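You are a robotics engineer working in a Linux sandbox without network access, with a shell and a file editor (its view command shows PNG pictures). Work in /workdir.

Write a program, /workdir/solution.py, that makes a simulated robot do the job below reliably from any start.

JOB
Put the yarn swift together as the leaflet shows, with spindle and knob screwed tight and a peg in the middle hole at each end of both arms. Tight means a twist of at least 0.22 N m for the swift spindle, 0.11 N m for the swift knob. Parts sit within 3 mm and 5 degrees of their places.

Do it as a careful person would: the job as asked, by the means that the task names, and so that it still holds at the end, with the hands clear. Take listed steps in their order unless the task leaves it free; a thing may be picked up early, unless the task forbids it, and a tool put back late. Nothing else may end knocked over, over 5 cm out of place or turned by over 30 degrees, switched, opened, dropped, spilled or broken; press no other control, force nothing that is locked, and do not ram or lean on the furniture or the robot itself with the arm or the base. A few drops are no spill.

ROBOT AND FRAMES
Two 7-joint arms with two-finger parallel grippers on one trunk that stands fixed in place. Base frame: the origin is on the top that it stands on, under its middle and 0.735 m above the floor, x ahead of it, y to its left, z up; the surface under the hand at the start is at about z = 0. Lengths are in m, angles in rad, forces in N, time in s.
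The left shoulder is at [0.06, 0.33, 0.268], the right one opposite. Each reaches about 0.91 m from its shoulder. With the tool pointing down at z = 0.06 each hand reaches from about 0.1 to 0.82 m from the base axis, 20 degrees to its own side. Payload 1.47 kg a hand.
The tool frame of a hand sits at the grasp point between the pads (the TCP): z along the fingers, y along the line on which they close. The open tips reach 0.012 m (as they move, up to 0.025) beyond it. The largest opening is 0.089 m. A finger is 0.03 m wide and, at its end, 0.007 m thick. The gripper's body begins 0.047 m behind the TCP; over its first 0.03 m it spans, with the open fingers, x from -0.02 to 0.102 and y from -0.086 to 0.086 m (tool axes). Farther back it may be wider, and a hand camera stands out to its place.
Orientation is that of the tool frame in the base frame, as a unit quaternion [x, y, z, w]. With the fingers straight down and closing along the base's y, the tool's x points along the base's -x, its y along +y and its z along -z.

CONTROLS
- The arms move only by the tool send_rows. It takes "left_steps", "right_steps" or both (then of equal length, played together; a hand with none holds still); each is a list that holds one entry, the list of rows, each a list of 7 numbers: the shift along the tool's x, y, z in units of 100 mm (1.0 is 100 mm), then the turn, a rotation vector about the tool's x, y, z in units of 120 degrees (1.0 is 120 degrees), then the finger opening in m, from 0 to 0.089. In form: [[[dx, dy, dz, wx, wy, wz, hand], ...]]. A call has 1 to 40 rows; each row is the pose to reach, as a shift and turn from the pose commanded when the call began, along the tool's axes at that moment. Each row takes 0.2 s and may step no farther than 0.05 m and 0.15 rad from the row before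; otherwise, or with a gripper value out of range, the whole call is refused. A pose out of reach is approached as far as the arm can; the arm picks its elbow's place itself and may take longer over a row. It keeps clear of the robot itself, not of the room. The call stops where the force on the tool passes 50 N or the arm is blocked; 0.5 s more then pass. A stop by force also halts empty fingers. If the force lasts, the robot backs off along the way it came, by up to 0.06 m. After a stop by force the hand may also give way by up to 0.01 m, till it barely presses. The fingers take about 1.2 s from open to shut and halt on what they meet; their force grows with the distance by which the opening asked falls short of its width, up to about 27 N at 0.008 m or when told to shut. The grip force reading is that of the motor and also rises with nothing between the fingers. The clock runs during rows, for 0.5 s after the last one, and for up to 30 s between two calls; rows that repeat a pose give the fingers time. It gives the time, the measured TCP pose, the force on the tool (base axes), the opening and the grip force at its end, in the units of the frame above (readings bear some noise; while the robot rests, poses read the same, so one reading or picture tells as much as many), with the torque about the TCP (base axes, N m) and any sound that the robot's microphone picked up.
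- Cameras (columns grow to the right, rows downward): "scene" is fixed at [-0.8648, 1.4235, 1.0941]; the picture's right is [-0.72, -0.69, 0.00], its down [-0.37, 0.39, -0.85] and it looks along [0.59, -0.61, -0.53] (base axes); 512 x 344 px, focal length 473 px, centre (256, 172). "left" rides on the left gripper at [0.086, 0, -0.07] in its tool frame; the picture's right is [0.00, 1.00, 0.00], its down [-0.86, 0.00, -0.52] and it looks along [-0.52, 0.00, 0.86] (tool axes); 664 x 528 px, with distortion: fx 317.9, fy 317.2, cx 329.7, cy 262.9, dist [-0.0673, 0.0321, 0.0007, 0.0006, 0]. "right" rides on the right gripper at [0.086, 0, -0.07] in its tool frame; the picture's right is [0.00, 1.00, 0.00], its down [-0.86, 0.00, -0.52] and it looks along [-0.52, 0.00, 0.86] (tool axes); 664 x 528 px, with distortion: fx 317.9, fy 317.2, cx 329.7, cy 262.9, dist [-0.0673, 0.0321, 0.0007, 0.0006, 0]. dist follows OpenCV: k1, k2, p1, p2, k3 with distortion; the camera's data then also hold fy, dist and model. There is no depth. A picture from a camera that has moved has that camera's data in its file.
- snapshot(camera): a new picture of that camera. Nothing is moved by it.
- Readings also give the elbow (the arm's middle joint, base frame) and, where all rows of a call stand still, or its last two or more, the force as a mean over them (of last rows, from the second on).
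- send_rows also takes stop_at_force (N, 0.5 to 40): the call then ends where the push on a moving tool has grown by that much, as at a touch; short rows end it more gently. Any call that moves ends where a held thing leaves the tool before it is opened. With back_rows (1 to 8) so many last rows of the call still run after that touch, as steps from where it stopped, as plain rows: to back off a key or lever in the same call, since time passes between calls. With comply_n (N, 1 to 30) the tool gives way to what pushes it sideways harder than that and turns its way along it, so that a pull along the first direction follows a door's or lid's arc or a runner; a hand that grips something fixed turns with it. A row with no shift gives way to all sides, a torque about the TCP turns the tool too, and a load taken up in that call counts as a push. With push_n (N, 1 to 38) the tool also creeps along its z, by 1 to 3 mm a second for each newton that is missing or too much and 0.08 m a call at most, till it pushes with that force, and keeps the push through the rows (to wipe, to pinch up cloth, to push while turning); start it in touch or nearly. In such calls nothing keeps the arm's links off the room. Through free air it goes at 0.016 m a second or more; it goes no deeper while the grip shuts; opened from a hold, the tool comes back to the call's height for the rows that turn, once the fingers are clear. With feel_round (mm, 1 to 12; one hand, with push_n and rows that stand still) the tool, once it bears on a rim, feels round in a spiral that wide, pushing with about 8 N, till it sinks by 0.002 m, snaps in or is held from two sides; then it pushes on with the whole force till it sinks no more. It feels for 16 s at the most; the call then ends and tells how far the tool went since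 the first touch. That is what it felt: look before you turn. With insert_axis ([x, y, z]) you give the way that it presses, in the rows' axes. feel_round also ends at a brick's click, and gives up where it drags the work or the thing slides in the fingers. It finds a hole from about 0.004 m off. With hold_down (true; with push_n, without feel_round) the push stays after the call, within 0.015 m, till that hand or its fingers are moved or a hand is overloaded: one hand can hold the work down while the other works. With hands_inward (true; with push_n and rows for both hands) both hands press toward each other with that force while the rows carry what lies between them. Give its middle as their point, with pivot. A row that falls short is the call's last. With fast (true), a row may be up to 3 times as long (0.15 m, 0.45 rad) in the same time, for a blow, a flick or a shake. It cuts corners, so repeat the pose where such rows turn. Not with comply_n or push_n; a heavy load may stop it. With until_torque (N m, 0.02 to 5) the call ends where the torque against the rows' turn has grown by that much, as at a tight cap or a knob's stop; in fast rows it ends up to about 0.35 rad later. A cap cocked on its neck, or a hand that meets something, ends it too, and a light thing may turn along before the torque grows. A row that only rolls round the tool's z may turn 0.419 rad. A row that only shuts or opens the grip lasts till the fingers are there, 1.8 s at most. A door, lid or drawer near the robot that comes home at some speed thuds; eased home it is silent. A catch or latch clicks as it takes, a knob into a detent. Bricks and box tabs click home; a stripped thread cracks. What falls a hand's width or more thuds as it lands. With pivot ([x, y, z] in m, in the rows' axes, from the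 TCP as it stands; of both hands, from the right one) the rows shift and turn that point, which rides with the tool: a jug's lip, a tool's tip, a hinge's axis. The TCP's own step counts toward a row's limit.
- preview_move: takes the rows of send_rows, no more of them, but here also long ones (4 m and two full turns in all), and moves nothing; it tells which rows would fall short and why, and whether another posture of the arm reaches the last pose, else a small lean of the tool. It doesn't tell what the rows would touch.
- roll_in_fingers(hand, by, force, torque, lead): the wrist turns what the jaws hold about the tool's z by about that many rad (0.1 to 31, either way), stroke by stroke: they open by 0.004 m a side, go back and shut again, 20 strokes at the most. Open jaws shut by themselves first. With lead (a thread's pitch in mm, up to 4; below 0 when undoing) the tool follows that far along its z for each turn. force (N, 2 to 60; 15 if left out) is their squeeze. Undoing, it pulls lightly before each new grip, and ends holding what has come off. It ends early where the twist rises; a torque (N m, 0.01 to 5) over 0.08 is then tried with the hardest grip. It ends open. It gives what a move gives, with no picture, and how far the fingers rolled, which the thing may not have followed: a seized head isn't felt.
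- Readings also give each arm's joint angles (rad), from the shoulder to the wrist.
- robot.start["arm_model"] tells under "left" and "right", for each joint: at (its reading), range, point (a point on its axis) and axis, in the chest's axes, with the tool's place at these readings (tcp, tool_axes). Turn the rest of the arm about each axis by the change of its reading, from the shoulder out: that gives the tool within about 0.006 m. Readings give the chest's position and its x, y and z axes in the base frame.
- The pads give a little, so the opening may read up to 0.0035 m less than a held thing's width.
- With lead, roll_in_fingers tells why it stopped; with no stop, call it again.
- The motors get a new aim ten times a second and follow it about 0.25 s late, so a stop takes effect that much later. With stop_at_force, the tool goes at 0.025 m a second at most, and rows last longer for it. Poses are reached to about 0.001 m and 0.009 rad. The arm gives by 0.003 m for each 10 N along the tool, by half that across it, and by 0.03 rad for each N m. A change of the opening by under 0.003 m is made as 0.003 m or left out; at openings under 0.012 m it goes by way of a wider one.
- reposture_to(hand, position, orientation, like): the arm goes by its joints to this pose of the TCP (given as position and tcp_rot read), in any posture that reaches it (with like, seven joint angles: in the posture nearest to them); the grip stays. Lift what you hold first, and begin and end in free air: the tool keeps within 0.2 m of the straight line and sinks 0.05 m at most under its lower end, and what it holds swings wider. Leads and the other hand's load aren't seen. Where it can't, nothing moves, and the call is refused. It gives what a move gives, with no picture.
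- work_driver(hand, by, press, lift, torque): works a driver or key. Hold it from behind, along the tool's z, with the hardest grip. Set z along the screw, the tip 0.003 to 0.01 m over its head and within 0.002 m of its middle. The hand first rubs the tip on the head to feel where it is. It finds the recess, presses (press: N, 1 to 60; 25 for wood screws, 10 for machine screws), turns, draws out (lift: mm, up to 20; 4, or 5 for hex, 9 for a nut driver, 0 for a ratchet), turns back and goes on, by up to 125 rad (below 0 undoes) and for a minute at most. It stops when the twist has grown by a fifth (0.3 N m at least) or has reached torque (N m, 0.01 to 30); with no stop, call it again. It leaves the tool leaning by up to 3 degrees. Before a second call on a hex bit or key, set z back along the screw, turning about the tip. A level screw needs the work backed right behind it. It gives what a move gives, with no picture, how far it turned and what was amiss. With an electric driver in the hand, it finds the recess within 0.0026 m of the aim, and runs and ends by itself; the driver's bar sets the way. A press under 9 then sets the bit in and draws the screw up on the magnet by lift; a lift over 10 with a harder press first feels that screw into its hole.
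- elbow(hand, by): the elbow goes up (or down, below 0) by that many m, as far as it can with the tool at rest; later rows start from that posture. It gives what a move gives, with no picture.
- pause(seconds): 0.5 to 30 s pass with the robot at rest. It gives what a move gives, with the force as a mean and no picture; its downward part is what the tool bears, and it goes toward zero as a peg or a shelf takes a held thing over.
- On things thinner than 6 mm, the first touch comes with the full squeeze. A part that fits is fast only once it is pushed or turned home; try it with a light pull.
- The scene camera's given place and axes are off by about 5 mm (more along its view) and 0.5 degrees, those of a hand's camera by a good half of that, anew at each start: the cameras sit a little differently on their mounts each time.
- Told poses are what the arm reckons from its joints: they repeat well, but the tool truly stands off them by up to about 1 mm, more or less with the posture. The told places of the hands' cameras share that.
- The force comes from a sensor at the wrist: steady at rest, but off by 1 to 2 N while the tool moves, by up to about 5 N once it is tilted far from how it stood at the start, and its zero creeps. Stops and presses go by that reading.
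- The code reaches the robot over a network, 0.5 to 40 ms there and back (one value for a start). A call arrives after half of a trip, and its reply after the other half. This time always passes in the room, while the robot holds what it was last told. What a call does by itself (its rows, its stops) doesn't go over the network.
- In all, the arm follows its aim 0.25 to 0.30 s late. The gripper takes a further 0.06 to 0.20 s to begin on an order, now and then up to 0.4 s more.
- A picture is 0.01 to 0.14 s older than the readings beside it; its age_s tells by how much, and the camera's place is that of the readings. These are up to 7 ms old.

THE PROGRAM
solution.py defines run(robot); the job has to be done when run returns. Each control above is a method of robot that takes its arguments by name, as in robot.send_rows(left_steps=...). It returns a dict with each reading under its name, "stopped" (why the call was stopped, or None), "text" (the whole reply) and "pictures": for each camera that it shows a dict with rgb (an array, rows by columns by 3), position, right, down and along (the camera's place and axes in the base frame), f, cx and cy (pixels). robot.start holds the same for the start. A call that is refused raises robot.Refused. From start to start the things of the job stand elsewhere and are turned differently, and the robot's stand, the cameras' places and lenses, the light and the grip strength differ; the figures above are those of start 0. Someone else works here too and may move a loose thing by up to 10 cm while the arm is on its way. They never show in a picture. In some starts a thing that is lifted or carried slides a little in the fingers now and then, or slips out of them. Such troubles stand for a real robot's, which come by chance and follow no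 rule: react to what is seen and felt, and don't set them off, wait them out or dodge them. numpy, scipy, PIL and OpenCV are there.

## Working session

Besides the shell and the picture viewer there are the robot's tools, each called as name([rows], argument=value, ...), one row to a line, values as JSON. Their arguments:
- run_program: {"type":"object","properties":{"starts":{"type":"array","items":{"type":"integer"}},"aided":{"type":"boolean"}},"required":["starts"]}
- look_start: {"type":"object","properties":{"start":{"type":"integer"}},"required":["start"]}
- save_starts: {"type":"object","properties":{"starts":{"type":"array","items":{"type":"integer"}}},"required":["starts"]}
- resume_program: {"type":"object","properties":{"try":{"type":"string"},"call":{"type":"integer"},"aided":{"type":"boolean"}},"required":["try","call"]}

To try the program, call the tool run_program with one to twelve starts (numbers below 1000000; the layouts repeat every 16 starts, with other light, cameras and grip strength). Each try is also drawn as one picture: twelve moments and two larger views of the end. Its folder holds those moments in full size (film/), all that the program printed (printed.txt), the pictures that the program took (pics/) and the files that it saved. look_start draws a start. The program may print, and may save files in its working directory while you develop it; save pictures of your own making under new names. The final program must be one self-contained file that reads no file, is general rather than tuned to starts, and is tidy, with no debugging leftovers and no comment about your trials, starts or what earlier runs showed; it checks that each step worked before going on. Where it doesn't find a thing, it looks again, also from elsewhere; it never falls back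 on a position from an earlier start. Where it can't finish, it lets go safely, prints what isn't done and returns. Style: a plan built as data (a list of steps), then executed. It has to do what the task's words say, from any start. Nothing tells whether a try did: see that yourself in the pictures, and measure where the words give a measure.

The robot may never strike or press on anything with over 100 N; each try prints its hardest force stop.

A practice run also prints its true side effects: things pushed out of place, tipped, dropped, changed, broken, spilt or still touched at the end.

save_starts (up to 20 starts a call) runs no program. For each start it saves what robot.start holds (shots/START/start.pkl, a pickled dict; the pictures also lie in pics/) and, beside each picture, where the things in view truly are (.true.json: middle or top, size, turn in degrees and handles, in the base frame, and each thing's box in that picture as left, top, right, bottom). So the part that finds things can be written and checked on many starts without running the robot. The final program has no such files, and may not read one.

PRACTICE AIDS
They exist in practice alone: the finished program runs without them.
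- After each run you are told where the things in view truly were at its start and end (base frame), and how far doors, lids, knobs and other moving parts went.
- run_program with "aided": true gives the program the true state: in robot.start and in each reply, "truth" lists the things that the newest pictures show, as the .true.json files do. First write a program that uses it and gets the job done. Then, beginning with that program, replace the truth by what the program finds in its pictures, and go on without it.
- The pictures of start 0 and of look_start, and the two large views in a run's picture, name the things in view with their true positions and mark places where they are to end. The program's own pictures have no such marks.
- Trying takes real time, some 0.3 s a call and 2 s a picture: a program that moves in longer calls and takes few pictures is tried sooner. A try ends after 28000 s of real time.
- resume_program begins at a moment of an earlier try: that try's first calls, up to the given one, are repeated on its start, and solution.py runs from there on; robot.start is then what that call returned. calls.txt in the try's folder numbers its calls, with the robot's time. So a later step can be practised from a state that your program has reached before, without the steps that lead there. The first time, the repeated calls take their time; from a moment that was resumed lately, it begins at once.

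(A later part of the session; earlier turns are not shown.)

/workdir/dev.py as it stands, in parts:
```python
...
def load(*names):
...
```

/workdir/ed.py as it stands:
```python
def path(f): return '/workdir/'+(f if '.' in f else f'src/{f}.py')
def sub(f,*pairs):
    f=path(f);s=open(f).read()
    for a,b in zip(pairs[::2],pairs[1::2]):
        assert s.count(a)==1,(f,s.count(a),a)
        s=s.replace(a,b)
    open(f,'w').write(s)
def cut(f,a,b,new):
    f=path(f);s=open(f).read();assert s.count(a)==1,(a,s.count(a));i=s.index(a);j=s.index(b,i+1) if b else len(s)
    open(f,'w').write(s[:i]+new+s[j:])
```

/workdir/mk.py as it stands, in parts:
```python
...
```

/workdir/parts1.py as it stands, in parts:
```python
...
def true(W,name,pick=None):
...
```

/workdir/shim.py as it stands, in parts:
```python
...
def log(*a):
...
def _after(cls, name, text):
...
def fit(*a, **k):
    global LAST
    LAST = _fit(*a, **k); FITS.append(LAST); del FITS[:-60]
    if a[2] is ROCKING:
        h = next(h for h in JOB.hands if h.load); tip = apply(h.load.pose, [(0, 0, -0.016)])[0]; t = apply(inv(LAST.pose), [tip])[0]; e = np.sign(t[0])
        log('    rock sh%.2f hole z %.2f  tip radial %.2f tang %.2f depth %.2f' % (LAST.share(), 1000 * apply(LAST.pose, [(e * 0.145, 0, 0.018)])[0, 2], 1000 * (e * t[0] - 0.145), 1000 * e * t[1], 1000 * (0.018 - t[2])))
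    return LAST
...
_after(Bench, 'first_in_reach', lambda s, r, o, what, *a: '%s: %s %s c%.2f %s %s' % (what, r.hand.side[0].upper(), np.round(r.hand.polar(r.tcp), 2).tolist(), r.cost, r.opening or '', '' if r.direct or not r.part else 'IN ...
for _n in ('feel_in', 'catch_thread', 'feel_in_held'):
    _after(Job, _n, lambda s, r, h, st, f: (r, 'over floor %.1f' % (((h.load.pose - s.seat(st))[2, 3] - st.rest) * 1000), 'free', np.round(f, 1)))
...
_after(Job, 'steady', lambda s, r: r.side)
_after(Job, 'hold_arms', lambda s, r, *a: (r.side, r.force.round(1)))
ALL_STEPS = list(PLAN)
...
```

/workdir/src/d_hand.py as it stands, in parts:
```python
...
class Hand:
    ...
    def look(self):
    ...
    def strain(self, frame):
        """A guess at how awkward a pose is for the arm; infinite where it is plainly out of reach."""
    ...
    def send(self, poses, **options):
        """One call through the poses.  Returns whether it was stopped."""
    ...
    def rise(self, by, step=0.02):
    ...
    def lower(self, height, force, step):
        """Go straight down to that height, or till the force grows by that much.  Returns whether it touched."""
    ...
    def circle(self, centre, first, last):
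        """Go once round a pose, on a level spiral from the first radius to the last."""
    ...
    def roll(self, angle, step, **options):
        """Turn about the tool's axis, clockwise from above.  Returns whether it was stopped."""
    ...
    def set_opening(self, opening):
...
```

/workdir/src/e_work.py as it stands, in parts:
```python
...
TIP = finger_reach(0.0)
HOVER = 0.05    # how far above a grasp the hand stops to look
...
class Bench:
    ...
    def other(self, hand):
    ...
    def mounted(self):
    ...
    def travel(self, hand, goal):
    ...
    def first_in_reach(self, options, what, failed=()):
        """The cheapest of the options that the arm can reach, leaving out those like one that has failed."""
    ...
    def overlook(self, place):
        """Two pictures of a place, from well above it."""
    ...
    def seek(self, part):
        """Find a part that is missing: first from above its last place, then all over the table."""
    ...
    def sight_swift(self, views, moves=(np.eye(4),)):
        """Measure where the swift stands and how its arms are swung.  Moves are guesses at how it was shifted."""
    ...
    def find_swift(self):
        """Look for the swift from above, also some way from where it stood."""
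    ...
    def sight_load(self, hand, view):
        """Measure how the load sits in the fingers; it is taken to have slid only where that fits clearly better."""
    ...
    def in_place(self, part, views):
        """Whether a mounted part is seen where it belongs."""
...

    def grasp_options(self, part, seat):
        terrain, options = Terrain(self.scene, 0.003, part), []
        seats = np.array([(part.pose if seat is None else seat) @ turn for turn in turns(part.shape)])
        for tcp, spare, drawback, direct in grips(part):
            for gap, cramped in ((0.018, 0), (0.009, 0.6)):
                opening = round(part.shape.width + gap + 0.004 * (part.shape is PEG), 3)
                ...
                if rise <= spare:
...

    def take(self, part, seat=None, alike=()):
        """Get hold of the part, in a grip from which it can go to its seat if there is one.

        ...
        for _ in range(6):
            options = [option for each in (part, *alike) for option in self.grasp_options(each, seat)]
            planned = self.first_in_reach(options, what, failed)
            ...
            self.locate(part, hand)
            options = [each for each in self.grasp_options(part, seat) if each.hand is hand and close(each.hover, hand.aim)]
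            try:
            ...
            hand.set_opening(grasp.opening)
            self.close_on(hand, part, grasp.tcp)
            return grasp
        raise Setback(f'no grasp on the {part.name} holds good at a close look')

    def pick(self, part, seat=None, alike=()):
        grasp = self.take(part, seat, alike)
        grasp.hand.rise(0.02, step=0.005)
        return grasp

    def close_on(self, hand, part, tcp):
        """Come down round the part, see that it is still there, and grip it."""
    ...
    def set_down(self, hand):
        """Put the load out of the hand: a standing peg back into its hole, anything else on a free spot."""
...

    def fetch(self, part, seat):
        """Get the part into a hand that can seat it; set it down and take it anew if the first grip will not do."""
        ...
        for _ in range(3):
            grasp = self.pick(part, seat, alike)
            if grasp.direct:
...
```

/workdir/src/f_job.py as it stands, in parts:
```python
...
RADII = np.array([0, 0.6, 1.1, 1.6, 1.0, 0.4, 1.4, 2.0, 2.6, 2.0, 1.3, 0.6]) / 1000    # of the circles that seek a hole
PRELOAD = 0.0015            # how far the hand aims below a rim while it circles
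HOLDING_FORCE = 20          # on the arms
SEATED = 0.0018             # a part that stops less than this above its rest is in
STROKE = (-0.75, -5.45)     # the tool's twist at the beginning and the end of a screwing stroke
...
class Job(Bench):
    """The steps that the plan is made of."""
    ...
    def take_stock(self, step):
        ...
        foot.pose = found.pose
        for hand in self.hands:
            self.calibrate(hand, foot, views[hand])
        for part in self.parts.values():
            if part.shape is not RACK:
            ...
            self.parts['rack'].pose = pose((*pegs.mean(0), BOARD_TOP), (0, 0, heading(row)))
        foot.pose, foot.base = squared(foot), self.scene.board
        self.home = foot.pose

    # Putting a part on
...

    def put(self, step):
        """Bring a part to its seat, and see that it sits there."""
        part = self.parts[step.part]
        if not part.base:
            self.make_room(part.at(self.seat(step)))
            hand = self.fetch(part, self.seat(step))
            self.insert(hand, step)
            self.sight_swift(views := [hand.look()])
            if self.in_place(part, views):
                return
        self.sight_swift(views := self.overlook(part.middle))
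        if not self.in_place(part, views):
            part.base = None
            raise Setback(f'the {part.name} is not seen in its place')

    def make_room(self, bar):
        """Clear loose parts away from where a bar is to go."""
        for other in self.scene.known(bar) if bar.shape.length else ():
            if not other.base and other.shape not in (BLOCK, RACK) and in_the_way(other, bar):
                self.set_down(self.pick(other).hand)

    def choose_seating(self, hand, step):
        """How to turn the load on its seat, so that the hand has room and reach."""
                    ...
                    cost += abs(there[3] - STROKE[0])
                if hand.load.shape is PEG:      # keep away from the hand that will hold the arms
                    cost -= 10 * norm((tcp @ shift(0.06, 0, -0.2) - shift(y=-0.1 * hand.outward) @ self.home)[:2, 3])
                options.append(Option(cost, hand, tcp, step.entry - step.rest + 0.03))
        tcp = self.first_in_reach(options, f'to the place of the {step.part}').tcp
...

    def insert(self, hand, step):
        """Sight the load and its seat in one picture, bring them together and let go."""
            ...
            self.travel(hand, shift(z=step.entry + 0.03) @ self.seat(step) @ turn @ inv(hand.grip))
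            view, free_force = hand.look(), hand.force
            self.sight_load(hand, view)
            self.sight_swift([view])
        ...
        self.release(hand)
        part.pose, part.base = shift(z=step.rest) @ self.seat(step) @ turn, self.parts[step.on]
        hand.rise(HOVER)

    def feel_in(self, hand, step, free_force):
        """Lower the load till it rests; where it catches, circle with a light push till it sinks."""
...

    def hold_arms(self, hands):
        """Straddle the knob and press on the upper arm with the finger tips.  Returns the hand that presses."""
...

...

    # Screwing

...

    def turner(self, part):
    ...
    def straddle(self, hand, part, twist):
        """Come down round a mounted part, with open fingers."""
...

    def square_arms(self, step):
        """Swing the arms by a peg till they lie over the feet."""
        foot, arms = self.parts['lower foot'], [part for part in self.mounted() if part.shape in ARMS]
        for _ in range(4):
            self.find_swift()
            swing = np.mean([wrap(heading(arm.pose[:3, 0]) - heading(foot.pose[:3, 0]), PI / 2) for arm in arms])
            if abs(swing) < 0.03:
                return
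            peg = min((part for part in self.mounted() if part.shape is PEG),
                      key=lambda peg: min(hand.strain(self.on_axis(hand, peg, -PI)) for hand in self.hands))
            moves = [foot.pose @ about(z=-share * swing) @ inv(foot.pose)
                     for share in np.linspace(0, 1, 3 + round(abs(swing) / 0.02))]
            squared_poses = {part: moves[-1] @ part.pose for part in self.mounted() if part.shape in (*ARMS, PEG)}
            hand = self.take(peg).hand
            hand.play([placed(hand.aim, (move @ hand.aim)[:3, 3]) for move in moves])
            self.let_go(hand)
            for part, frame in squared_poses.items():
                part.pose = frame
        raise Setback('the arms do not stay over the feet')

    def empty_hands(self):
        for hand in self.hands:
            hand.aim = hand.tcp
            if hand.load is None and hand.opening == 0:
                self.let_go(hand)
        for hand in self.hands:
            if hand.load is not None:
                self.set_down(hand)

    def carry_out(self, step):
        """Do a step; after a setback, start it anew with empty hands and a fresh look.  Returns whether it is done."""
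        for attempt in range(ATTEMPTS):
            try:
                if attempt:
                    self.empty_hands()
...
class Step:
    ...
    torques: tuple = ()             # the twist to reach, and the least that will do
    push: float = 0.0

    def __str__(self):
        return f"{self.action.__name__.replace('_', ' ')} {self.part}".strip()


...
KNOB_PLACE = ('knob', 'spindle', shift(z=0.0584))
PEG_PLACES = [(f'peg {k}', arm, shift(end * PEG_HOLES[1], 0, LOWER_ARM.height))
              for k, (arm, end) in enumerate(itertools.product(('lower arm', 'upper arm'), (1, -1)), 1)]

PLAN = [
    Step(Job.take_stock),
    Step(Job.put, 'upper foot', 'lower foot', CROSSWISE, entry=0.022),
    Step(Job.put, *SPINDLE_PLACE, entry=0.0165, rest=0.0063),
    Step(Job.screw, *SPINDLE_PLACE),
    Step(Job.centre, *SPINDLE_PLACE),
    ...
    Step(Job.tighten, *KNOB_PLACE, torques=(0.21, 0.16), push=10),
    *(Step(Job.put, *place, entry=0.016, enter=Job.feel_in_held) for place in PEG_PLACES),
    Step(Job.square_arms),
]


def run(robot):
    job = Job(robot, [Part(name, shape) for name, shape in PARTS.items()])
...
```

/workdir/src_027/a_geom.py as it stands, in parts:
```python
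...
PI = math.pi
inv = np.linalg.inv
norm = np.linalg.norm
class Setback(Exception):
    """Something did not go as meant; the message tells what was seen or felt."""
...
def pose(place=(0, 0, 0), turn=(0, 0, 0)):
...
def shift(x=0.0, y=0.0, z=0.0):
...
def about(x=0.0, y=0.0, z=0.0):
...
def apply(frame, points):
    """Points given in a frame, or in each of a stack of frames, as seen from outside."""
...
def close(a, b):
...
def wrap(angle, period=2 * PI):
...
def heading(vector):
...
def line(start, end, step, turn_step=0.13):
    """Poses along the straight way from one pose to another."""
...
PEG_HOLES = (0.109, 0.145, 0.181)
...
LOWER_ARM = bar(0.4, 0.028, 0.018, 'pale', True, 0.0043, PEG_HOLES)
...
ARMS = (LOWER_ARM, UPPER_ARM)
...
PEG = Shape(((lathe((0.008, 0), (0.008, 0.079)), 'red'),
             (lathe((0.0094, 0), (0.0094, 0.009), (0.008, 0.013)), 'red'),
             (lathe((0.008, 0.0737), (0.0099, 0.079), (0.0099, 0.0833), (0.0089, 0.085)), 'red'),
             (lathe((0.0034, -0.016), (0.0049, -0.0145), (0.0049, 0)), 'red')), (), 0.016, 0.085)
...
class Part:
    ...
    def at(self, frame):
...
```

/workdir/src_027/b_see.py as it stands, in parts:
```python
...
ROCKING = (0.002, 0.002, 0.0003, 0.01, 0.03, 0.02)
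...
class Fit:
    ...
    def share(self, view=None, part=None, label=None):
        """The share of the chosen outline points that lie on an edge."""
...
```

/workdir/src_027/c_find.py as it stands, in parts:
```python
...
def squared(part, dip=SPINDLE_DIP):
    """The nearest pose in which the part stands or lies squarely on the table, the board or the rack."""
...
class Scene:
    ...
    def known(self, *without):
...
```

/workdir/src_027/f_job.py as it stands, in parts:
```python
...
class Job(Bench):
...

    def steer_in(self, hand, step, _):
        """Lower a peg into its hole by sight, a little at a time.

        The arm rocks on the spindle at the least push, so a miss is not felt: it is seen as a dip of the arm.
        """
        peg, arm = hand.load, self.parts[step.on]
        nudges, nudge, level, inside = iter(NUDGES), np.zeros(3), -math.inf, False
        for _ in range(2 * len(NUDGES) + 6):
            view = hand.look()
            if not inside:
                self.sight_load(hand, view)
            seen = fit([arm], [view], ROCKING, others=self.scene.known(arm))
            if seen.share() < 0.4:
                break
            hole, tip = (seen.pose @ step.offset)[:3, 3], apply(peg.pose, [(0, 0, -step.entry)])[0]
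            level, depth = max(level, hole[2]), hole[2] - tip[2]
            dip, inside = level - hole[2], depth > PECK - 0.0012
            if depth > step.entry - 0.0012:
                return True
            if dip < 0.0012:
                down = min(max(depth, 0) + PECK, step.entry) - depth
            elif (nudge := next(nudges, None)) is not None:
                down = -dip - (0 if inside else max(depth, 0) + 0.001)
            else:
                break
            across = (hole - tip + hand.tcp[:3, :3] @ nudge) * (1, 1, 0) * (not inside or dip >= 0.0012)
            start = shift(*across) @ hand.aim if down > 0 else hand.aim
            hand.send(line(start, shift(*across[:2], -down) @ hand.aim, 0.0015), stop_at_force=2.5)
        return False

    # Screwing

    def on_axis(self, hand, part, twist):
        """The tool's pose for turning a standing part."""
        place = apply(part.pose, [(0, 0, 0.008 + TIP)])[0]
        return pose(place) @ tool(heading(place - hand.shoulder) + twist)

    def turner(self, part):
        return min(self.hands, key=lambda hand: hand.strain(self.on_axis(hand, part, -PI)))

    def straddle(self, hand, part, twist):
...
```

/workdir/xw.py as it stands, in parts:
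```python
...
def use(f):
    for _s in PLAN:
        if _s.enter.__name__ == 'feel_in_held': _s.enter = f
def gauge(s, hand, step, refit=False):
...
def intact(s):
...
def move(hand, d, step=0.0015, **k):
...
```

```bash
cd /workdir && tail -34 runs/029_start19/log.txt | cut -c1-200
```

```text
      #470 1027s send r n40  [211.8 -55.  194. ] w19.6 F [-0.3  0.3  0.4] T [-0.04 -0.03  0.  ] 
   W [([212, -55, 145], 1), ([340, -358, 62], 0), ([333, 95, 115], 0), ([345, -194, 115], 0), ([339, -50, 20], 0)]
TRIAL flick 4
      #472 1036s send r n40  [211.6 -54.  194.4] w19.6 F [-0.3  0.1  0.1] T [-0.01 -0.04 -0.01] 
   W [([212, -54, 145], 1), ([340, -358, 62], 0), ([333, 95, 115], 0), ([345, -194, 115], 0), ([339, -50, 20], 0)]
TRIAL flick 6
      #474 1044s send r n40  [212.1 -54.4 194.3] w19.6 F [-0.5  0.   0.5] T [-0.01 -0.07  0.  ] 
   W [([212, -54, 145], 1), ([340, -358, 62], 0), ([333, 95, 115], 0), ([345, -194, 115], 0), ([339, -50, 20], 0)]
TRIAL flick 6
      #476 1053s send r n40  [211.8 -54.6 194.2] w19.6 F [-0.5 -0.1  0.3] T [ 0.01 -0.04  0.  ] 
   W [([212, -55, 145], 1), ([340, -358, 62], 0), ([333, 95, 115], 0), ([345, -194, 115], 0), ([339, -50, 20], 0)]
TRIAL flick 8
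      #478 1061s send r n40  [211.4 -54.4 193.9] w19.6 F [-0.2  0.1  0.5] T [-0.02 -0.02  0.  ] 
   W [([212, -55, 145], 2), ([340, -358, 62], 0), ([333, 95, 115], 0), ([345, -194, 115], 0), ([339, -50, 20], 0)]
TRIAL flick 8
      #480 1070s send r n40  [211.9 -54.1 194.6] w19.6 F [-0.1  0.1  0.3] T [ 0.   -0.01  0.  ] 
   W [([212, -54, 145], 1), ([340, -358, 62], 0), ([333, 95, 115], 0), ([345, -194, 115], 0), ([339, -50, 20], 0)]
      #482 shot 4 right
    sight_swift ('sh0.83', [('lower foot', '0.70', '(338.4 -50.0 9.0 y90.5 t0.0)'), ('lower arm', '0.76', '(338.4 -50.0 63.4 y92.2 t0.0)'), ('upper arm', '1.00', '(338.4 -50.0 63.4 y2.2 t0.0)')], 'err
      #483 shot 5 right
    sight_load ('sh0.96 q0.96', 'grip', '(-0.8 -0.4 83.3 y-2.8 t179.0)', 'err [-0.9 -0.6  0.8] true [0.212, -0.054, 0.145] y109 t1') 0.2s
      #484 1075s send r n16  [ 343.5 -137.9  192.1] w19.6 F [0.  0.  0.2] T [-0.01  0.01 -0.01] 
TRIAL lower arm
TRIAL flick 1
      #485 1084s send r n40  [ 343.4 -137.9  192.4] w19.6 F [-0.3  0.1  0.3] T [-0.02 -0.03  0.  ] 
   W [([343, -138, 143], 1), ([340, -358, 62], 0), ([334, 95, 115], 0), ([344, -194, 115], 0), ([339, -50, 20], 0)]
TRIAL flick 1
      #487 1092s send r n40  [ 343.4 -137.6  192.5] w19.6 F [-0.4  0.2  0. ] T [-0.05 -0.04  0.  ] 
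   W [([343, -138, 144], 1), ([340, -358, 62], 0), ([335, 95, 115], 0), ([343, -194, 115], 0), ([339, -50, 20], 0)]
TRIAL flick 2
      #489 1101s send r n40  [ 343.  -137.7  192. ] w19.6 F [-0.5  0.2  0.2] T [-0.03 -0.05  0.  ] 
   W [([343, -138, 144], 2), ([340, -358, 62], 0), ([181, -64, 115], 0), ([530, -181, 47], 150), ([326, -51, 20], 0)]
  !! 
=== STEP 18 call 490
```

```bash
cd /workdir && cat xw.py > x30.py && cat >> x30.py <<'E'
def gentle(s, hand, step):
    hole, tip, seen = gauge(s, hand, step, True); level = hole[2]; held = 0
    out = hole - s.parts['lower foot'].pose[:3, 3]; out[2] = 0; out /= norm(out)
    for k in range(30):
        depth, dip, across = hole[2] - tip[2], level - hole[2], (hole - tip) * (1, 1, 0)
        if seen.share() < 0.4: return False
        if level - tip[2] > 0.0161 and depth > 0.0148: return True
        if dip > 0.00045 and depth < 0.0148:
            held += 1; down = 0; across = across + out * (0, 0, 0.4, -0.8, 1.2, -1.6, 0, 0, 0, 0)[min(held - 1, 9)] / 1000
        else:
            held = 0
            down = 0.0012 - depth if depth < 0.0004 else 0.0008 if depth < 0.0033 else min(0.002, 0.0165 - (level - tip[2]))
            if 0.0004 < depth < 0.0033 and norm(across) > 0.0005: down = 0
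        move(hand, across * (0.8 if depth < 0.0033 or held else 0.5) - (0, 0, down), 0.0007)
        hole, tip, seen = gauge(s, hand, step)
    return False
def steer_in(s, hand, step, free):
    rng = np.random.default_rng(0)
    for k in range(12):
        log('TRIAL gentle', k)
        ok = gentle(s, hand, step)
        if not ok: intact(s); break
        move(hand, (0, 0, 0.0195), 0.001); move(hand, np.r_[rng.normal(size=2) * 0.0007, 0])
        if k % 4 == 3 and not intact(s): break
    raise Done
use(steer_in)
E
python mk.py from=020_start19:15 step=17 stop=18 x=x30.py
```

```text
resume 020_start19 call 449 step 17
```

resume_program(try="020_start19", call=449, aided=true)

```text
start 19: the program ran to its end; ended at 1091 s after 136 calls; force stops 0; side effects: swift peg1 is still touched; picture: runs/030_start19/film.png
truly, at the start (base frame, m): upper swift foot middle [0.298, 0.387, 0.018], turned -85.0 degrees; bearing ring middle [0.199, 0.237, 0.013], turned -158.0 degrees; bearing ring middle [0.185, 0.288, 0.011], turned -176.0 degrees; swift arm middle [0.455, 0.195, 0.018], turned -90.0 degrees; swift arm middle [0.455, -0.295, 0.018], turned -90.0 degrees; swift peg middle [0.34, -0.31, 0.062], turned -90.0 degrees; swift peg middle [0.34, -0.358, 0.062], turned -90.0 degrees; swift peg middle [0.34, -0.406, 0.062], turned -90.0 degrees; swift peg middle [0.34, -0.454, 0.062], turned -90.0 degrees; swift spindle middle [0.28, 0.114, 0.026], turned -1.0 degrees; swift knob middle [0.26, -0.351, 0.021], turned 46.0 degrees; yarn swift leaflet middle [0.61, -0.085, 0.133], turned -88.0 degrees; lower swift foot middle [0.34, -0.05, 0.02], turned -90.0 degrees; green work board middle [0.34, -0.05, 0.014], turned -90.0 degrees
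truly, at the end (base frame, m): upper swift foot middle [0.327, -0.048, 0.02], turned 0.0 degrees; bearing ring middle [0.327, -0.048, 0.085], turned -165.0 degrees; swift arm middle [0.327, -0.048, 0.072], turned -93.0 degrees; swift arm middle [0.327, -0.048, 0.072], turned 178.0 degrees; swift peg middle [0.443, -0.099, 0.019], turned 128.0 degrees; swift peg middle [0.188, -0.058, 0.133], turned 107.0 degrees; swift peg middle [0.398, -0.234, 0.019], turned -56.0 degrees; swift spindle middle [0.327, -0.048, 0.057], turned -101.0 degrees; swift knob middle [0.327, -0.048, 0.102], turned 135.0 degrees; lower swift foot middle [0.327, -0.048, 0.02], turned -90.0 degrees; green work board middle [0.34, -0.05, 0.014], turned -90.0 degrees; yarn swift leaflet middle [0.61, -0.085, 0.133], turned -88.0 degrees
put peg 4: 
Not done: put peg 4
calls 585 shots 62 sim 1090 cpu 19
```

```bash
cd /workdir && grep -E "rock|send|TRIAL|   W" runs/030_start19/log.txt | tail -n +9 | sed 's/  */ /g; s/#[0-9]* [0-9]*s send r//; s/w19.6 F.*\] *//; s/rock sh//; s/hole z//; s/tip radial/r/; s/tang/t/; s/depth/d/' | awk '/^ n/{printf "%s", $0; next} {print}' | cut -c1-140
```

```text
  n5 [193.3 -55.4 183.8] 
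TRIAL gentle 0
 0.92  83.55 r -1.21 t -0.80 d -1.20
  n4 [193.3 -55.1 181.4] 
 0.91  83.56 r -1.22 t -1.16 d 1.21
  n2 [191.8 -56.2 181.2] 
 0.89  83.62 r 0.14 t -0.16 d 1.49
  n2 [191.7 -56.8 181.3] 
 0.90  83.90 r 0.30 t 0.36 d 1.68
  n2 [191.8 -56. 180.1] 
 0.88  83.74 r -0.04 t -0.22 d 2.71
  n2 [191.8 -57.1 179. ] 
 0.87  84.06 r 0.11 t 0.87 d 4.14
  n3 [192.2 -55.8 177. ] 
 0.88  83.01 r -0.58 t -0.55 d 5.07
  n1 [192. -57. 177.1] 
 0.89  82.73 r -0.36 t -0.02 d 4.69
  n1 [191.9 -57. 177. ] 
 0.89  82.65 r -0.15 t 0.13 d 4.72
  n1 [190.8 -56.7 177.1] 
 0.89  83.02 r 0.39 t -0.24 d 5.00
  n2 [192. -57.1 177.1] 
 0.90  83.90 r -0.14 t -0.09 d 5.87
  n3 [191.9 -56.8 175.5] 
 0.88  83.80 r 0.08 t -0.21 d 7.38
  n3 [192.1 -56.8 173.3] 
 0.87  83.77 r -0.34 t -0.33 d 9.54
  n3 [191.9 -56.8 171. ] 
 0.90  83.79 r -0.18 t -0.48 d 11.86
  n3 [192.2 -56.8 169. ] 
 0.85  83.87 r -0.51 t -0.47 d 13.93
  n3 [191.9 -57.6 167.6] 
 0.86  83.77 r -0.38 t -0.06 d 15.24
  n3 [191.9 -57.5 165.3] 
 0.85  83.87 r -0.42 t 0.04 d 17.64
  n20 [191.8 -57.2 185.5] 
  n1 [191.8 -57.2 185.3] 
TRIAL gentle 1
 0.91  83.44 r -1.85 t -0.95 d -2.85
  n7 [190.7 -58. 182.1] 
 0.93  83.52 r -0.86 t -0.26 d 0.45
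  n2 [190.3 -58.2 181.8] 
 0.88  83.39 r -1.25 t -0.53 d 0.62
  n2 [188.7 -59. 181.5] 
 0.87  83.90 r 1.18 t 0.61 d 1.46
  n2 [190.1 -58.3 181.4] 
 0.87  83.61 r -0.18 t -0.22 d 1.25
  n2 [190.3 -58.2 180.1] 
 0.87  83.67 r -0.37 t -0.05 d 2.61
  n2 [190.3 -58.2 180.1] 
 0.87  83.67 r -0.44 t -0.05 d 2.60
  n2 [189.8 -58.3 179.1] 
 0.90  83.72 r -0.03 t 0.07 d 3.66
  n3 [189.7 -58.5 177.2] 
 0.91  82.35 r 0.07 t -0.14 d 4.19
  n1 [189.7 -58.4 177.3] 
 0.90  82.40 r 0.12 t -0.21 d 4.14
  n1 [189.6 -59.3 177.4] 
 0.90  82.31 r 0.15 t -0.29 d 3.95
  n1 [189.6 -59.3 177.4] 
 0.91  82.19 r 0.31 t -0.06 d 3.84
  n2 [189.6 -59.3 177.4] 
 0.89  82.35 r 0.25 t -0.08 d 3.99
  n2 [189.6 -59.3 177.4] 
 0.86  82.42 r 0.21 t -0.06 d 4.07
  n3 [190.7 -59.7 177. ] 
 0.88  83.77 r -0.89 t -0.10 d 5.80
  n3 [190.3 -59.6 174.7] 
 0.85  83.51 r -0.71 t -0.03 d 7.85
  n3 [190.5 -59.6 172.6] 
 0.88  83.68 r -0.86 t -0.01 d 10.11
  n3 [189.3 -59.2 171.4] 
 0.85  84.43 r 0.22 t -0.76 d 12.07
  n3 [190.4 -59.7 169. ] 
 0.85  83.73 r -0.78 t 0.03 d 13.76
  n3 [189.5 -59.6 166.6] 
 0.87  83.55 r 0.02 t -0.52 d 15.98
  n1 [189.4 -59.5 166.7] 
 0.87  83.63 r 0.19 t -0.30 d 15.98
  n2 [190.3 -59.6 165.8] 
 0.85  83.81 r -1.04 t -0.09 d 17.03
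  n20 [190.6 -60.1 185. ] 
  n1 [190.6 -60.1 184.9] 
TRIAL gentle 2
 0.89  83.33 r -1.24 t -0.43 d -2.49
  n6 [190.2 -60.6 181.1] 
 0.84  83.61 r -0.61 t 0.01 d 1.60
  n1 [189. -60.6 181.8] 
 0.85  83.59 r 0.46 t 0.04 d 0.89
  n2 [189.1 -60.7 181. ] 
 0.88  83.70 r 0.45 t -0.06 d 1.81
  n2 [190.2 -60.9 179.9] 
 0.88  83.47 r -0.70 t 0.36 d 2.66
  n1 [189. -60.6 179.8] 
 0.88  83.68 r 0.54 t -0.20 d 2.98
  n1 [190.1 -60.9 179.8] 
 0.86  83.65 r -0.79 t 0.31 d 2.93
  n1 [189. -60.5 179.7] 
 0.89  83.64 r 0.52 t -0.15 d 3.04
  n1 [189.1 -60.5 179.7] 
 0.87  83.62 r 0.42 t -0.14 d 3.02
  n2 [190.4 -59.8 179.4] 
 0.87  83.42 r -1.14 t -0.54 d 3.10
  n2 [188.8 -60.5 179.3] 
 0.88  83.55 r 0.68 t -0.05 d 3.35
  n3 [189.9 -60.9 177.1] 
 0.86  83.51 r -0.36 t 0.04 d 5.50
  n3 [188.9 -60.7 174.9] 
 0.91  83.24 r 0.11 t -0.57 d 7.42
  n3 [189.4 -60.8 173.3] 
 0.86  83.42 r 0.12 t -0.23 d 9.22
  n3 [189.4 -60.6 171.3] 
 0.85  83.63 r -0.14 t -0.72 d 11.42
  n3 [189.3 -61.1 168.6] 
 0.84  83.61 r -0.25 t -0.04 d 14.11
  n3 [189.4 -60.9 167.6] 
 0.84  83.53 r -0.17 t -0.31 d 15.03
  n3 [189.4 -61. 165.5] 
 0.87  83.70 r -0.26 t -0.36 d 17.29
  n20 [190. -62. 183.7] 
  n1 [189.1 -61.6 183.7] 
TRIAL gentle 3
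 0.42  81.91 r 1.51 t 2.96 d -2.74
  n7 [190.1 -59.2 180.9] 
 0.14  80.99 r 0.11 t 2.01 d -0.87
 W [([443, -99, 19], 90), ([188, -58, 133], 4), ([398, -234, 19], 90), ([327, -48, 20], 0)]
```

```bash
cd /workdir && cat mock.py; python - <<'E'
import json,glob,numpy as np
for s in range(16):
    T={}
    for f in glob.glob(f'shots/{s}/**/*.true.json',recursive=True):
        d=json.load(open(f)); d=d if isinstance(d,list) else d.get('things',d)
        for x in d: T[(x['name'],tuple(x['centre']))]=x
    P=sorted([k[1] for k in T if 'peg' in k[0]],key=lambda p:abs(p[1])); F=[(k[1][:2],T[k]['yaw']) for k in T if 'lower swift' in k[0]]
    sg=np.sign(P[0][1]); print(s,F,[p[:2] for p in P],[round(float(np.hypot(p[0]-0.06,p[1]+sg*0.33)),2) for p in P])
E
```

```text
"""kinematic dry run of the plan on the 16 layouts, without pictures"""
from dev import *
import _all,json,traceback
V=int(__import__('os').environ.get('V',0))
def layout(s):
    T={}
    for cam in ['scene','left','right']:
        for x in json.load(open(f'shots/{s}/pics/000_{cam}.true.json'))['things']: T[(x['name'],tuple(x['centre']))]=x
    t=list(T.values());g=lambda k:[x for x in t if k in x['name']]
    bx,by,_=g('board')[0]['centre'];P={'board':pose((bx,by,0),(0,0,-PI/2)),'lower foot':pose((bx,by,.009),(0,0,PI/2)),'block':pose((bx-.09,by+.25,.009)),'rack':pose((bx,by-.332,.009),(0,0,PI/2))}
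    def at(x,h,tl=0):
        return pose(x['centre'],(0,-np.radians(x['tilt']) if tl else 0,0))@about(z=np.radians(x['yaw']))@shift(z=-h/2)
    for k in range(4): P[f'peg {k+1}']=pose((bx,by-.26-.048*k,.027))
    for x in g('swift arm'): P['upper arm' if x['tilt']>90 else 'lower arm']=at(x,.018)
    P['upper foot']=at(g('upper swift')[0],.022) if g('upper swift') else pose((bx-.06,by+.42,.009),(0,0,1.3))
    P['knob']=at(g('knob')[0],.024,1) if g('knob') else pose((bx-.095,by-.3,.009))
    r=[at(x,.008,1) for x in g('ring')]+[pose((bx-.12,by+.33,.009)),pose((bx-.1,by+.4,.009))]
    P['lower ring'],P['upper ring']=r[:2]
    x=g('spindle')[0] if g('spindle') else dict(centre=[bx-.08,by+.12,.026],yaw=0)
    P['spindle']=pose(x['centre'],(0,0,np.radians(x['yaw']+90+(0 if s%2 else 180))))@about(y=PI/2)@shift(z=-.026) if 0 else pose(x['centre'],(0,0,np.radians(x['yaw'])))@about(y=PI/2)@shift(z=-.026)
    return P
class Mock:
    class Refused(Exception): pass
    def __init__(s,k):
        s.start=pickle.load(open(f'shots/{k}/start.pkl','rb'));s.r=dict(s.start);s.t=0;s.n=0;s.strokes=0;s.job=None;s.target=None
    def preview_move(s,**kw): return {'text':'every row is in reach'}
    def send_rows(s,**kw):
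        side='left' if 'left_steps' in kw else 'right';rows=np.array(kw[side+'_steps'][0]);h=getattr(s.job,side);assert 1<=len(rows)<=40
        last=np.zeros(7);tw=h.twist;stopped=None
        if kw.get('until_torque',0)>0.2: stopped='torque'
        elif kw.get('push_n')==7:
            s.strokes+=1
            if s.strokes%7==0: stopped='torque'
        if kw.get('stop_at_force')==2: stopped='force'
        for r in rows:
            d,a=apart(pose(last[:3]*.1,last[3:6]*2*PI/3),pose(r[:3]*.1,r[3:6]*2*PI/3));pure=norm((r-last)[:5])<1e-6
            assert d<=.05 and a<=(.419 if pure else .15),('row too long',d,a);last=r
            T=h.aim@pose(r[:3]*.1,r[3:6]*2*PI/3);tw=h.polar(T,tw)[3];assert -2*PI+.1<tw<-.1 or s.n<6,('twist',tw)
        s.t+=len(rows)*.2+.5;s.n+=1
        s.r[side+'_position']=T[:3,3];s.r[side+'_tcp_rot']=Rotation.from_matrix(T[:3,:3]).as_quat();j=list(s.r[side+'_joint angles']);j[6]=(tw+PI)*h.outward;s.r[side+'_joint angles']=j
        w=rows[-1,6]
        if w==0:
            if h.opening==0 and h.width<0.036 and h.width>0.01 and getattr(h,'shut',0): w=h.width
            else:
                tip=apply(T,[(0,0,.02)])[0];w=min(s.job.scene.known(),key=lambda p:np.abs(apply(inv(p.pose),[tip])[0]-apply(inv(p.pose),[tip])[0].clip(p.shape.corners.min(0),p.shape.corners.max(0))).sum()+(p.shape is RACK)).shape.width
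            h.shut=1
        else: h.shut=0
        s.r[side+'_width']=w;s.r['stopped']=stopped;return dict(s.r)
class FF(Fit):
    quality=1.0
    def share(s,*a,**k): return 1.0
Fit.share=FF.share
_all.fit=lambda parts,*a,**k:FF(parts,None)
_all.measure=lambda part,*a,**k:FF([part.at(part.pose)],None)
Hand.look=lambda s:None
def feel(s,hand,floor,*a):
    hand.glide(shift(z=floor-hand.aim[2,3])@hand.aim);return True
for x in _all.PLAN:
    if x.enter is Job.feel_in: x.enter=feel
Job.feel_in=feel
def stock(s,step):
    s.left.robot.job=s;s.scene.board=Part('board',BOARD,P['board'])
    for n,p in s.parts.items(): p.pose=P.get(n)
    s.parts['lower foot'].base=s.scene.board;s.home=P['lower foot']
_all.PLAN[0].action=stock
cg=Bench.take
def cg2(s,part,*a):
    t0=time.time();g=cg(s,part,*a);pl=g.hand.polar(g.tcp)
    out.append('%s:%s%s%s%s'%(part.name.replace('lower ','l').replace('upper ','u'),g.hand.side[0].upper(),'' if g.direct else '*','/%.1f'%norm(pl[4:]) if norm(pl[4:])>.1 else '','' if time.time()-t0<3 else '(%.0fs)'%(time.time()-t0)))
    if V: print(part.name,g.hand.side,pl,g.opening,g.direct)
    return g
Bench.take=cg2
for k in map(int,sys.argv[1:]) if sys.argv[1:] else range(16):
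    P=layout(k);R=Mock(k);out=[];t0=time.time()
    try: _all.run(R)
    except Exception: traceback.print_exc()
    print(k,' '.join(out),'| %d calls %.0fs cpu %.0f'%(R.n,R.t,time.time()-t0),flush=True)
0 [((0.29, 0.2), -90.0)] [(0.29, -0.06), (0.29, -0.108), (0.29, -0.156), (0.29, -0.204)] [0.45, 0.49, 0.54, 0.58]
1 [((0.34, -0.05), -90.0)] [(0.34, -0.31), (0.34, -0.358), (0.34, -0.406), (0.34, -0.454)] [0.7, 0.74, 0.79, 0.83]
2 [((0.29, 0.2), -90.0)] [(0.29, -0.06), (0.29, -0.108), (0.29, -0.156), (0.29, -0.204)] [0.45, 0.49, 0.54, 0.58]
3 [((0.34, -0.05), -90.0)] [(0.34, -0.31), (0.34, -0.358), (0.34, -0.406), (0.34, -0.454)] [0.7, 0.74, 0.79, 0.83]
4 [((0.34, 0.05), -90.0)] [(0.34, -0.21), (0.34, -0.258), (0.34, -0.306), (0.34, -0.354)] [0.61, 0.65, 0.69, 0.74]
5 [((0.34, -0.05), -90.0)] [(0.34, -0.31), (0.34, -0.358), (0.34, -0.406), (0.34, -0.454)] [0.7, 0.74, 0.79, 0.83]
6 [((0.34, 0.05), -90.0)] [(0.34, -0.21), (0.34, -0.258), (0.34, -0.306), (0.34, -0.354)] [0.61, 0.65, 0.69, 0.74]
7 [((0.29, 0.05), -90.0)] [(0.29, -0.21), (0.29, -0.258), (0.29, -0.306), (0.29, -0.354)] [0.59, 0.63, 0.68, 0.72]
8 [((0.34, 0.1), -90.0)] [(0.34, -0.16), (0.34, -0.208), (0.34, -0.256), (0.34, -0.304)] [0.56, 0.61, 0.65, 0.69]
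9 [((0.34, 0.1), -90.0)] [(0.34, -0.16), (0.34, -0.208), (0.34, -0.256), (0.34, -0.304)] [0.56, 0.61, 0.65, 0.69]
10 [((0.34, 0.15), -90.0)] [(0.34, -0.11), (0.34, -0.158), (0.34, -0.206), (0.34, -0.254)] [0.52, 0.56, 0.6, 0.65]
11 [((0.34, 0.15), -90.0)] [(0.34, -0.11), (0.34, -0.158), (0.34, -0.206), (0.34, -0.254)] [0.52, 0.56, 0.6, 0.65]
12 [((0.34, -0.15), -90.0)] [(0.34, -0.41), (0.34, -0.458), (0.34, -0.506), (0.34, -0.554)] [0.79, 0.84, 0.88, 0.93]
13 [((0.29, 0.0), -90.0)] [(0.29, -0.26), (0.29, -0.308), (0.29, -0.356), (0.29, -0.404)] [0.63, 0.68, 0.72, 0.77]
14 [((0.34, 0.15), -90.0)] [(0.34, -0.11), (0.34, -0.158), (0.34, -0.206), (0.34, -0.254)] [0.52, 0.56, 0.6, 0.65]
15 [((0.34, -0.05), -90.0)] [(0.34, -0.31), (0.34, -0.358), (0.34, -0.406), (0.34, -0.454)] [0.7, 0.74, 0.79, 0.83]
```

```bash
cd /workdir && python - <<'E'
from ed import *
cut('f_job','    def hold_arms(self','    # Screwing','''    def steer_in(self, hand, step, _):
        """Lower a peg into a free arm.  That rocks on the spindle at the least push, so a touch is seen, not felt."""
        peg, arm = hand.load, self.parts[step.on]

        def offset():
            """The hole's place, and the way to it from the peg's tip."""
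            seen = fit([arm], [hand.look()], ROCKING, others=self.scene.known(arm))
            if seen.share() < 0.4:
                raise Setback(f'the {arm.name} is not seen under the {peg.name}')
            hole = (seen.pose @ step.offset)[:3, 3]
            return hole[2], hole - apply(peg.pose, [(0, 0, -step.entry)])[0]

        self.sight_load(hand, hand.look())
        level, way = offset()
        top = hand.tcp[2, 3] + way[2]
        for depth in (0.0065, step.entry - 0.0015):
            for radius in RADII[:8]:
                centre = shift(*way[:2], top - depth - hand.aim[2, 3]) @ hand.aim
                hand.send(line(hand.aim, centre, 0.001), stop_at_force=3)
                if radius:
                    hand.circle(centre, radius, 0)
                height, way = offset()
                if height > level - 0.001:
                    break
            else:
                return False
            way = np.zeros(3)
        for _ in range(7):      # till the shoulder bears on the arm
            hand.send([shift(z=-0.0007) @ hand.aim])
            if offset()[0] < level - 0.0006:
                return True
        return False

    def enter_peg(self, hand, step, free_force):
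        held = self.other(hand).opening == 0
        return (self.feel_in if held else self.steer_in)(hand, step, free_force)

    def partner(self, step):
        """The peg, if there is one, that already stands in the arm on which the step puts another."""
        return next((part for part in self.mounted() if part.shape is PEG and part.base.name == step.on), None)

    def hold_peg(self, hand, peg):
        """Grip a peg where it stands, so that its arm cannot rock and shake it out."""
        grasp = self.first_in_reach(self.grasp_options(peg, None, [hand]), f'to hold the {peg.name}')
        grip = inv(peg.pose) @ grasp.tcp
        self.travel(hand, grasp.hover)
        hand.set_opening(grasp.opening)
        self.sight_swift([hand.look()])
        self.close_on(hand, peg, peg.pose @ grip)
        hand.load = None

''')
cut('f_job','    def put(self','    def make_room','''    def put(self, step):
        """Bring a part to its seat, and see that it sits there."""
        part, seat, partner = self.parts[step.part], self.seat(step), self.partner(step)
        if not part.base:
            self.make_room(part.at(seat))
            uncrossed = [hand for hand in self.hands if not partner or hand.outward * (seat - partner.pose)[1, 3] > -0.15]
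            hand = self.fetch(part, seat, uncrossed)
            self.insert(hand, step)
            self.sight_swift(views := [hand.look()])
            if self.in_place(part, views):
                return
        if not self.still_on(part):
            raise Setback(f'the {part.name} is not seen in its place')

    def still_on(self, part):
        """Whether a mounted part is seen in its place from above; if not, it counts as loose again."""
        self.sight_swift(views := self.overlook(part.middle))
        if not self.in_place(part, views):
            part.base = None
        return part.base is not None

''')
cut('f_job','    def square_arms(self','    def empty_hands','''    def square_arms(self, step):
        """Press on the arms beside the knob, and swing them till they lie over the feet."""
        foot, knob = self.parts['lower foot'], self.parts['knob']
        arms = [part for part in self.mounted() if part.shape in ARMS]
        for _ in range(4):
            swing = np.mean([wrap(heading(arm.pose[:3, 0]) - heading(foot.pose[:3, 0]), PI / 2) for arm in arms])
            if abs(swing) < 0.035:
                return
            hand = self.turner(knob)
            self.straddle(hand, knob, -PI)
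            hand.lower(arms[0].pose[2, 3] + arms[0].shape.height + TIP - 0.006, 3, 0.001)
            hand.roll(swing, 0.02, push_n=8)
            hand.aim = hand.tcp
            hand.rise(HOVER, 0.005)
            for arm in arms:
                arm.pose = arm.pose @ about(z=-swing)
            self.sight_swift([hand.look()])
        raise Setback('the arms do not stay over the feet')

    def recount(self):
        """Find again any peg that has left its hole."""
        for peg in [part for part in self.mounted() if part.shape is PEG and not self.still_on(part)]:
            self.seek(peg)

    def inspect(self, step):
        """See that all the pegs still stand; put back those that do not, and then look again."""
        self.recount()
        missing = [each for each in step.steps if not self.parts[each.part].base]
        for each in missing:
            self.put(each)
        if missing:
            raise Setback('pegs had left their holes')

''')
sub('f_job','''HOLDING_FORCE = 20          # on the arms
''','',
'''                if hand.load.shape is PEG:      # keep away from the hand that will hold the arms
                    cost -= 10 * norm((tcp @ shift(0.06, 0, -0.2) - shift(y=-0.1 * hand.outward) @ self.home)[:2, 3])
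''','''                if hand.load.shape is PEG:      # an arm's rocking is best seen from its side
                    cost += 0.5 * abs(tcp[:3, 0] @ self.seat(step)[:3, 0])
''',
'''            view, free_force = hand.look(), hand.force
''','''            if self.partner(step) and self.other(hand).opening > 0:
                self.hold_peg(self.other(hand), self.partner(step))
            view, free_force = hand.look(), hand.force
''',
'''        part.pose, part.base = shift(z=step.rest) @ self.seat(step) @ turn, self.parts[step.on]
        hand.rise(HOVER)
''','''        part.pose, part.base = shift(z=step.rest) @ self.seat(step), self.parts[step.on]
        hand.rise(HOVER)
        self.empty_hands()
''',
'''        foot.pose, foot.base = squared(foot), self.scene.board
        self.home = foot.pose
''','''        backward = foot.pose[:3, 0] @ self.scene.board.pose[:3, 0] < 0
        self.home = foot.pose = squared(foot) @ about(z=PI * backward)
        foot.base = self.scene.board
''',
'''                    self.find_swift()
                step.action''','''                    self.find_swift()
                    self.recount()
                step.action''',
'''    push: float = 0.0
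''','''    push: float = 0.0
    steps: tuple = ()               # whose work is looked over
''',
'''PEG_PLACES = [(f'peg {k}', arm, shift(end * PEG_HOLES[1], 0, LOWER_ARM.height))
              for k, (arm, end) in enumerate(itertools.product(('lower arm', 'upper arm'), (1, -1)), 1)]
''','''PEG_STEPS = tuple(Step(Job.put, f'peg {k}', arm, shift(end * PEG_HOLES[1], 0, 0.018), entry=0.016, enter=Job.enter_peg)
                  for k, (arm, end) in enumerate(itertools.product(('lower arm', 'upper arm'), (-1, 1)), 1))
''',
'''    *(Step(Job.put, *place, entry=0.016, enter=Job.feel_in_held) for place in PEG_PLACES),
    Step(Job.square_arms),
''','''    Step(Job.square_arms),
    *PEG_STEPS,
    Step(Job.square_arms),
    Step(Job.inspect, steps=PEG_STEPS),
''')
sub('e_work','def grasp_options(self, part, seat):','def grasp_options(self, part, seat, hands):',
'''            for hand in self.hands:
                cost = hand.strain(tcp)
''','''            for hand in hands:
                cost = hand.strain(tcp)
''',
'def take(self, part, seat=None, alike=()):','def take(self, part, seat, alike, hands):',
'self.grasp_options(each, seat)]','self.grasp_options(each, seat, hands)]',
'[each for each in self.grasp_options(part, seat) if each.hand is hand and close(each.hover, hand.aim)]','[each for each in self.grasp_options(part, seat, [hand]) if close(each.hover, hand.aim)]',
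'''            self.close_on(hand, part, grasp.tcp)
            return grasp
''','''            self.close_on(hand, part, grasp.tcp)
            hand.rise(0.02, step=0.005)
            return grasp
''','''    def pick(self, part, seat=None, alike=()):
        grasp = self.take(part, seat, alike)
        grasp.hand.rise(0.02, step=0.005)
        return grasp

''','','def take(self, part, seat, alike, hands):\n        """Get hold of the part,','def pick(self, part, hands, seat=None, alike=()):\n        """Pick the part up,',
'def fetch(self, part, seat):','def fetch(self, part, seat, hands):','self.pick(part, seat, alike)','self.pick(part, hands, seat, alike)')
sub('f_job','self.set_down(self.pick(other).hand)','self.set_down(self.pick(other, self.hands).hand)')
sub('shim.py',"'feel_in_held')","'steer_in', 'enter_peg')","_after(Job, 'hold_arms', lambda s, r, *a: (r.side, r.force.round(1)))","_after(Job, 'hold_peg', lambda s, r, h, p: (h.side, h.force.round(1)))")
sub('xw.py',"== 'feel_in_held'","== 'enter_peg'")
E
cat xw.py > x31.py && cat >> x31.py <<'E'
for _s in PLAN:
    if _s.part.startswith('peg'): _s.offset = shift(-_s.offset[0, 3], 0, 0.018)
def steer_in(s, hand, step, free):
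    holder = s.other(hand); R = hand.robot
    hole, tip, seen = gauge(s, hand, step, True)
    out = hole - s.parts['lower foot'].pose[:3, 3]; out[2] = 0; out /= norm(out); side = np.cross((0, 0, 1), out)
    OFFS = [(0, 0), (0.6, 0), (-0.6, 0), (0, 0.8), (1, 0), (-1, 0), (0, -1), (1.5, 0), (-1.5, 0), (1, 1), (-1, -1), (2, 0), (-2, 0), (0, 2), (0.8, 0), (-0.8, 0)]
    for k, (a, b) in enumerate(OFFS):
        hole, tip, seen = gauge(s, hand, step, True)
        log('TRIAL held', a, b)
        move(hand, hole - tip + (a * out + b * side) / 1000 + (0, 0, 0.003))
        s.feel_in(hand, step, hand.force)
        move(hand, (0, 0, 0.020), 0.003)
        if k % 4 == 3 and not intact(s): raise Done
    home = holder.aim
    for k in range(32):
        off = (0, 1, -1, 1.5, -1.5, 0.5, -0.5, 0)[k % 8]
        log('TRIAL regrip', off)
        holder.set_opening(0.034); holder.send([home @ shift(y=off / 1000)] * 2); holder.set_opening(0.0)
        if k % 4 == 3 and not intact(s): raise Done
    raise Done
use(steer_in)
E
python mk.py from=020_start19:15 step=18 stop=19 x=x31.py
```

```text
resume 020_start19 call 449 step 18
```

resume_program(try="020_start19", call=449, aided=true)

```text
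start 19: the program ran to its end; ended at 1326 s after 246 calls; force stops 0; side effects: swift peg0 is still touched; swift peg1 is still touched; picture: runs/031_start19/film.png
truly, at the start (base frame, m): upper swift foot middle [0.298, 0.387, 0.018], turned -85.0 degrees; bearing ring middle [0.199, 0.237, 0.013], turned -158.0 degrees; bearing ring middle [0.185, 0.288, 0.011], turned -176.0 degrees; swift arm middle [0.455, 0.195, 0.018], turned -90.0 degrees; swift arm middle [0.455, -0.295, 0.018], turned -90.0 degrees; swift peg middle [0.34, -0.31, 0.062], turned -90.0 degrees; swift peg middle [0.34, -0.358, 0.062], turned -90.0 degrees; swift peg middle [0.34, -0.406, 0.062], turned -90.0 degrees; swift peg middle [0.34, -0.454, 0.062], turned -90.0 degrees; swift spindle middle [0.28, 0.114, 0.026], turned -1.0 degrees; swift knob middle [0.26, -0.351, 0.021], turned 46.0 degrees; yarn swift leaflet middle [0.61, -0.085, 0.133], turned -88.0 degrees; lower swift foot middle [0.34, -0.05, 0.02], turned -90.0 degrees; green work board middle [0.34, -0.05, 0.014], turned -90.0 degrees
truly, at the end (base frame, m): upper swift foot middle [0.339, -0.049, 0.02], turned 1.0 degrees; bearing ring middle [0.34, -0.05, 0.085], turned -176.0 degrees; swift arm middle [0.339, -0.05, 0.072], turned -89.0 degrees; swift arm middle [0.34, -0.05, 0.072], turned -180.0 degrees; swift peg middle [0.486, -0.048, 0.115], turned 3.0 degrees; swift peg middle [0.196, -0.052, 0.134], turned 2.0 degrees; swift peg middle [0.338, 0.095, 0.115], turned -73.0 degrees; swift peg middle [0.341, -0.195, 0.115], turned -54.0 degrees; swift spindle middle [0.339, -0.05, 0.057], turned -100.0 degrees; swift knob middle [0.339, -0.05, 0.102], turned 136.0 degrees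; yarn swift leaflet middle [0.61, -0.085, 0.133], turned -88.0 degrees; lower swift foot middle [0.339, -0.05, 0.02], turned -89.0 degrees; green work board middle [0.34, -0.05, 0.014], turned -90.0 degrees
put peg 4: 
Not done: put peg 4
calls 695 shots 22 sim 1326 cpu 17
```

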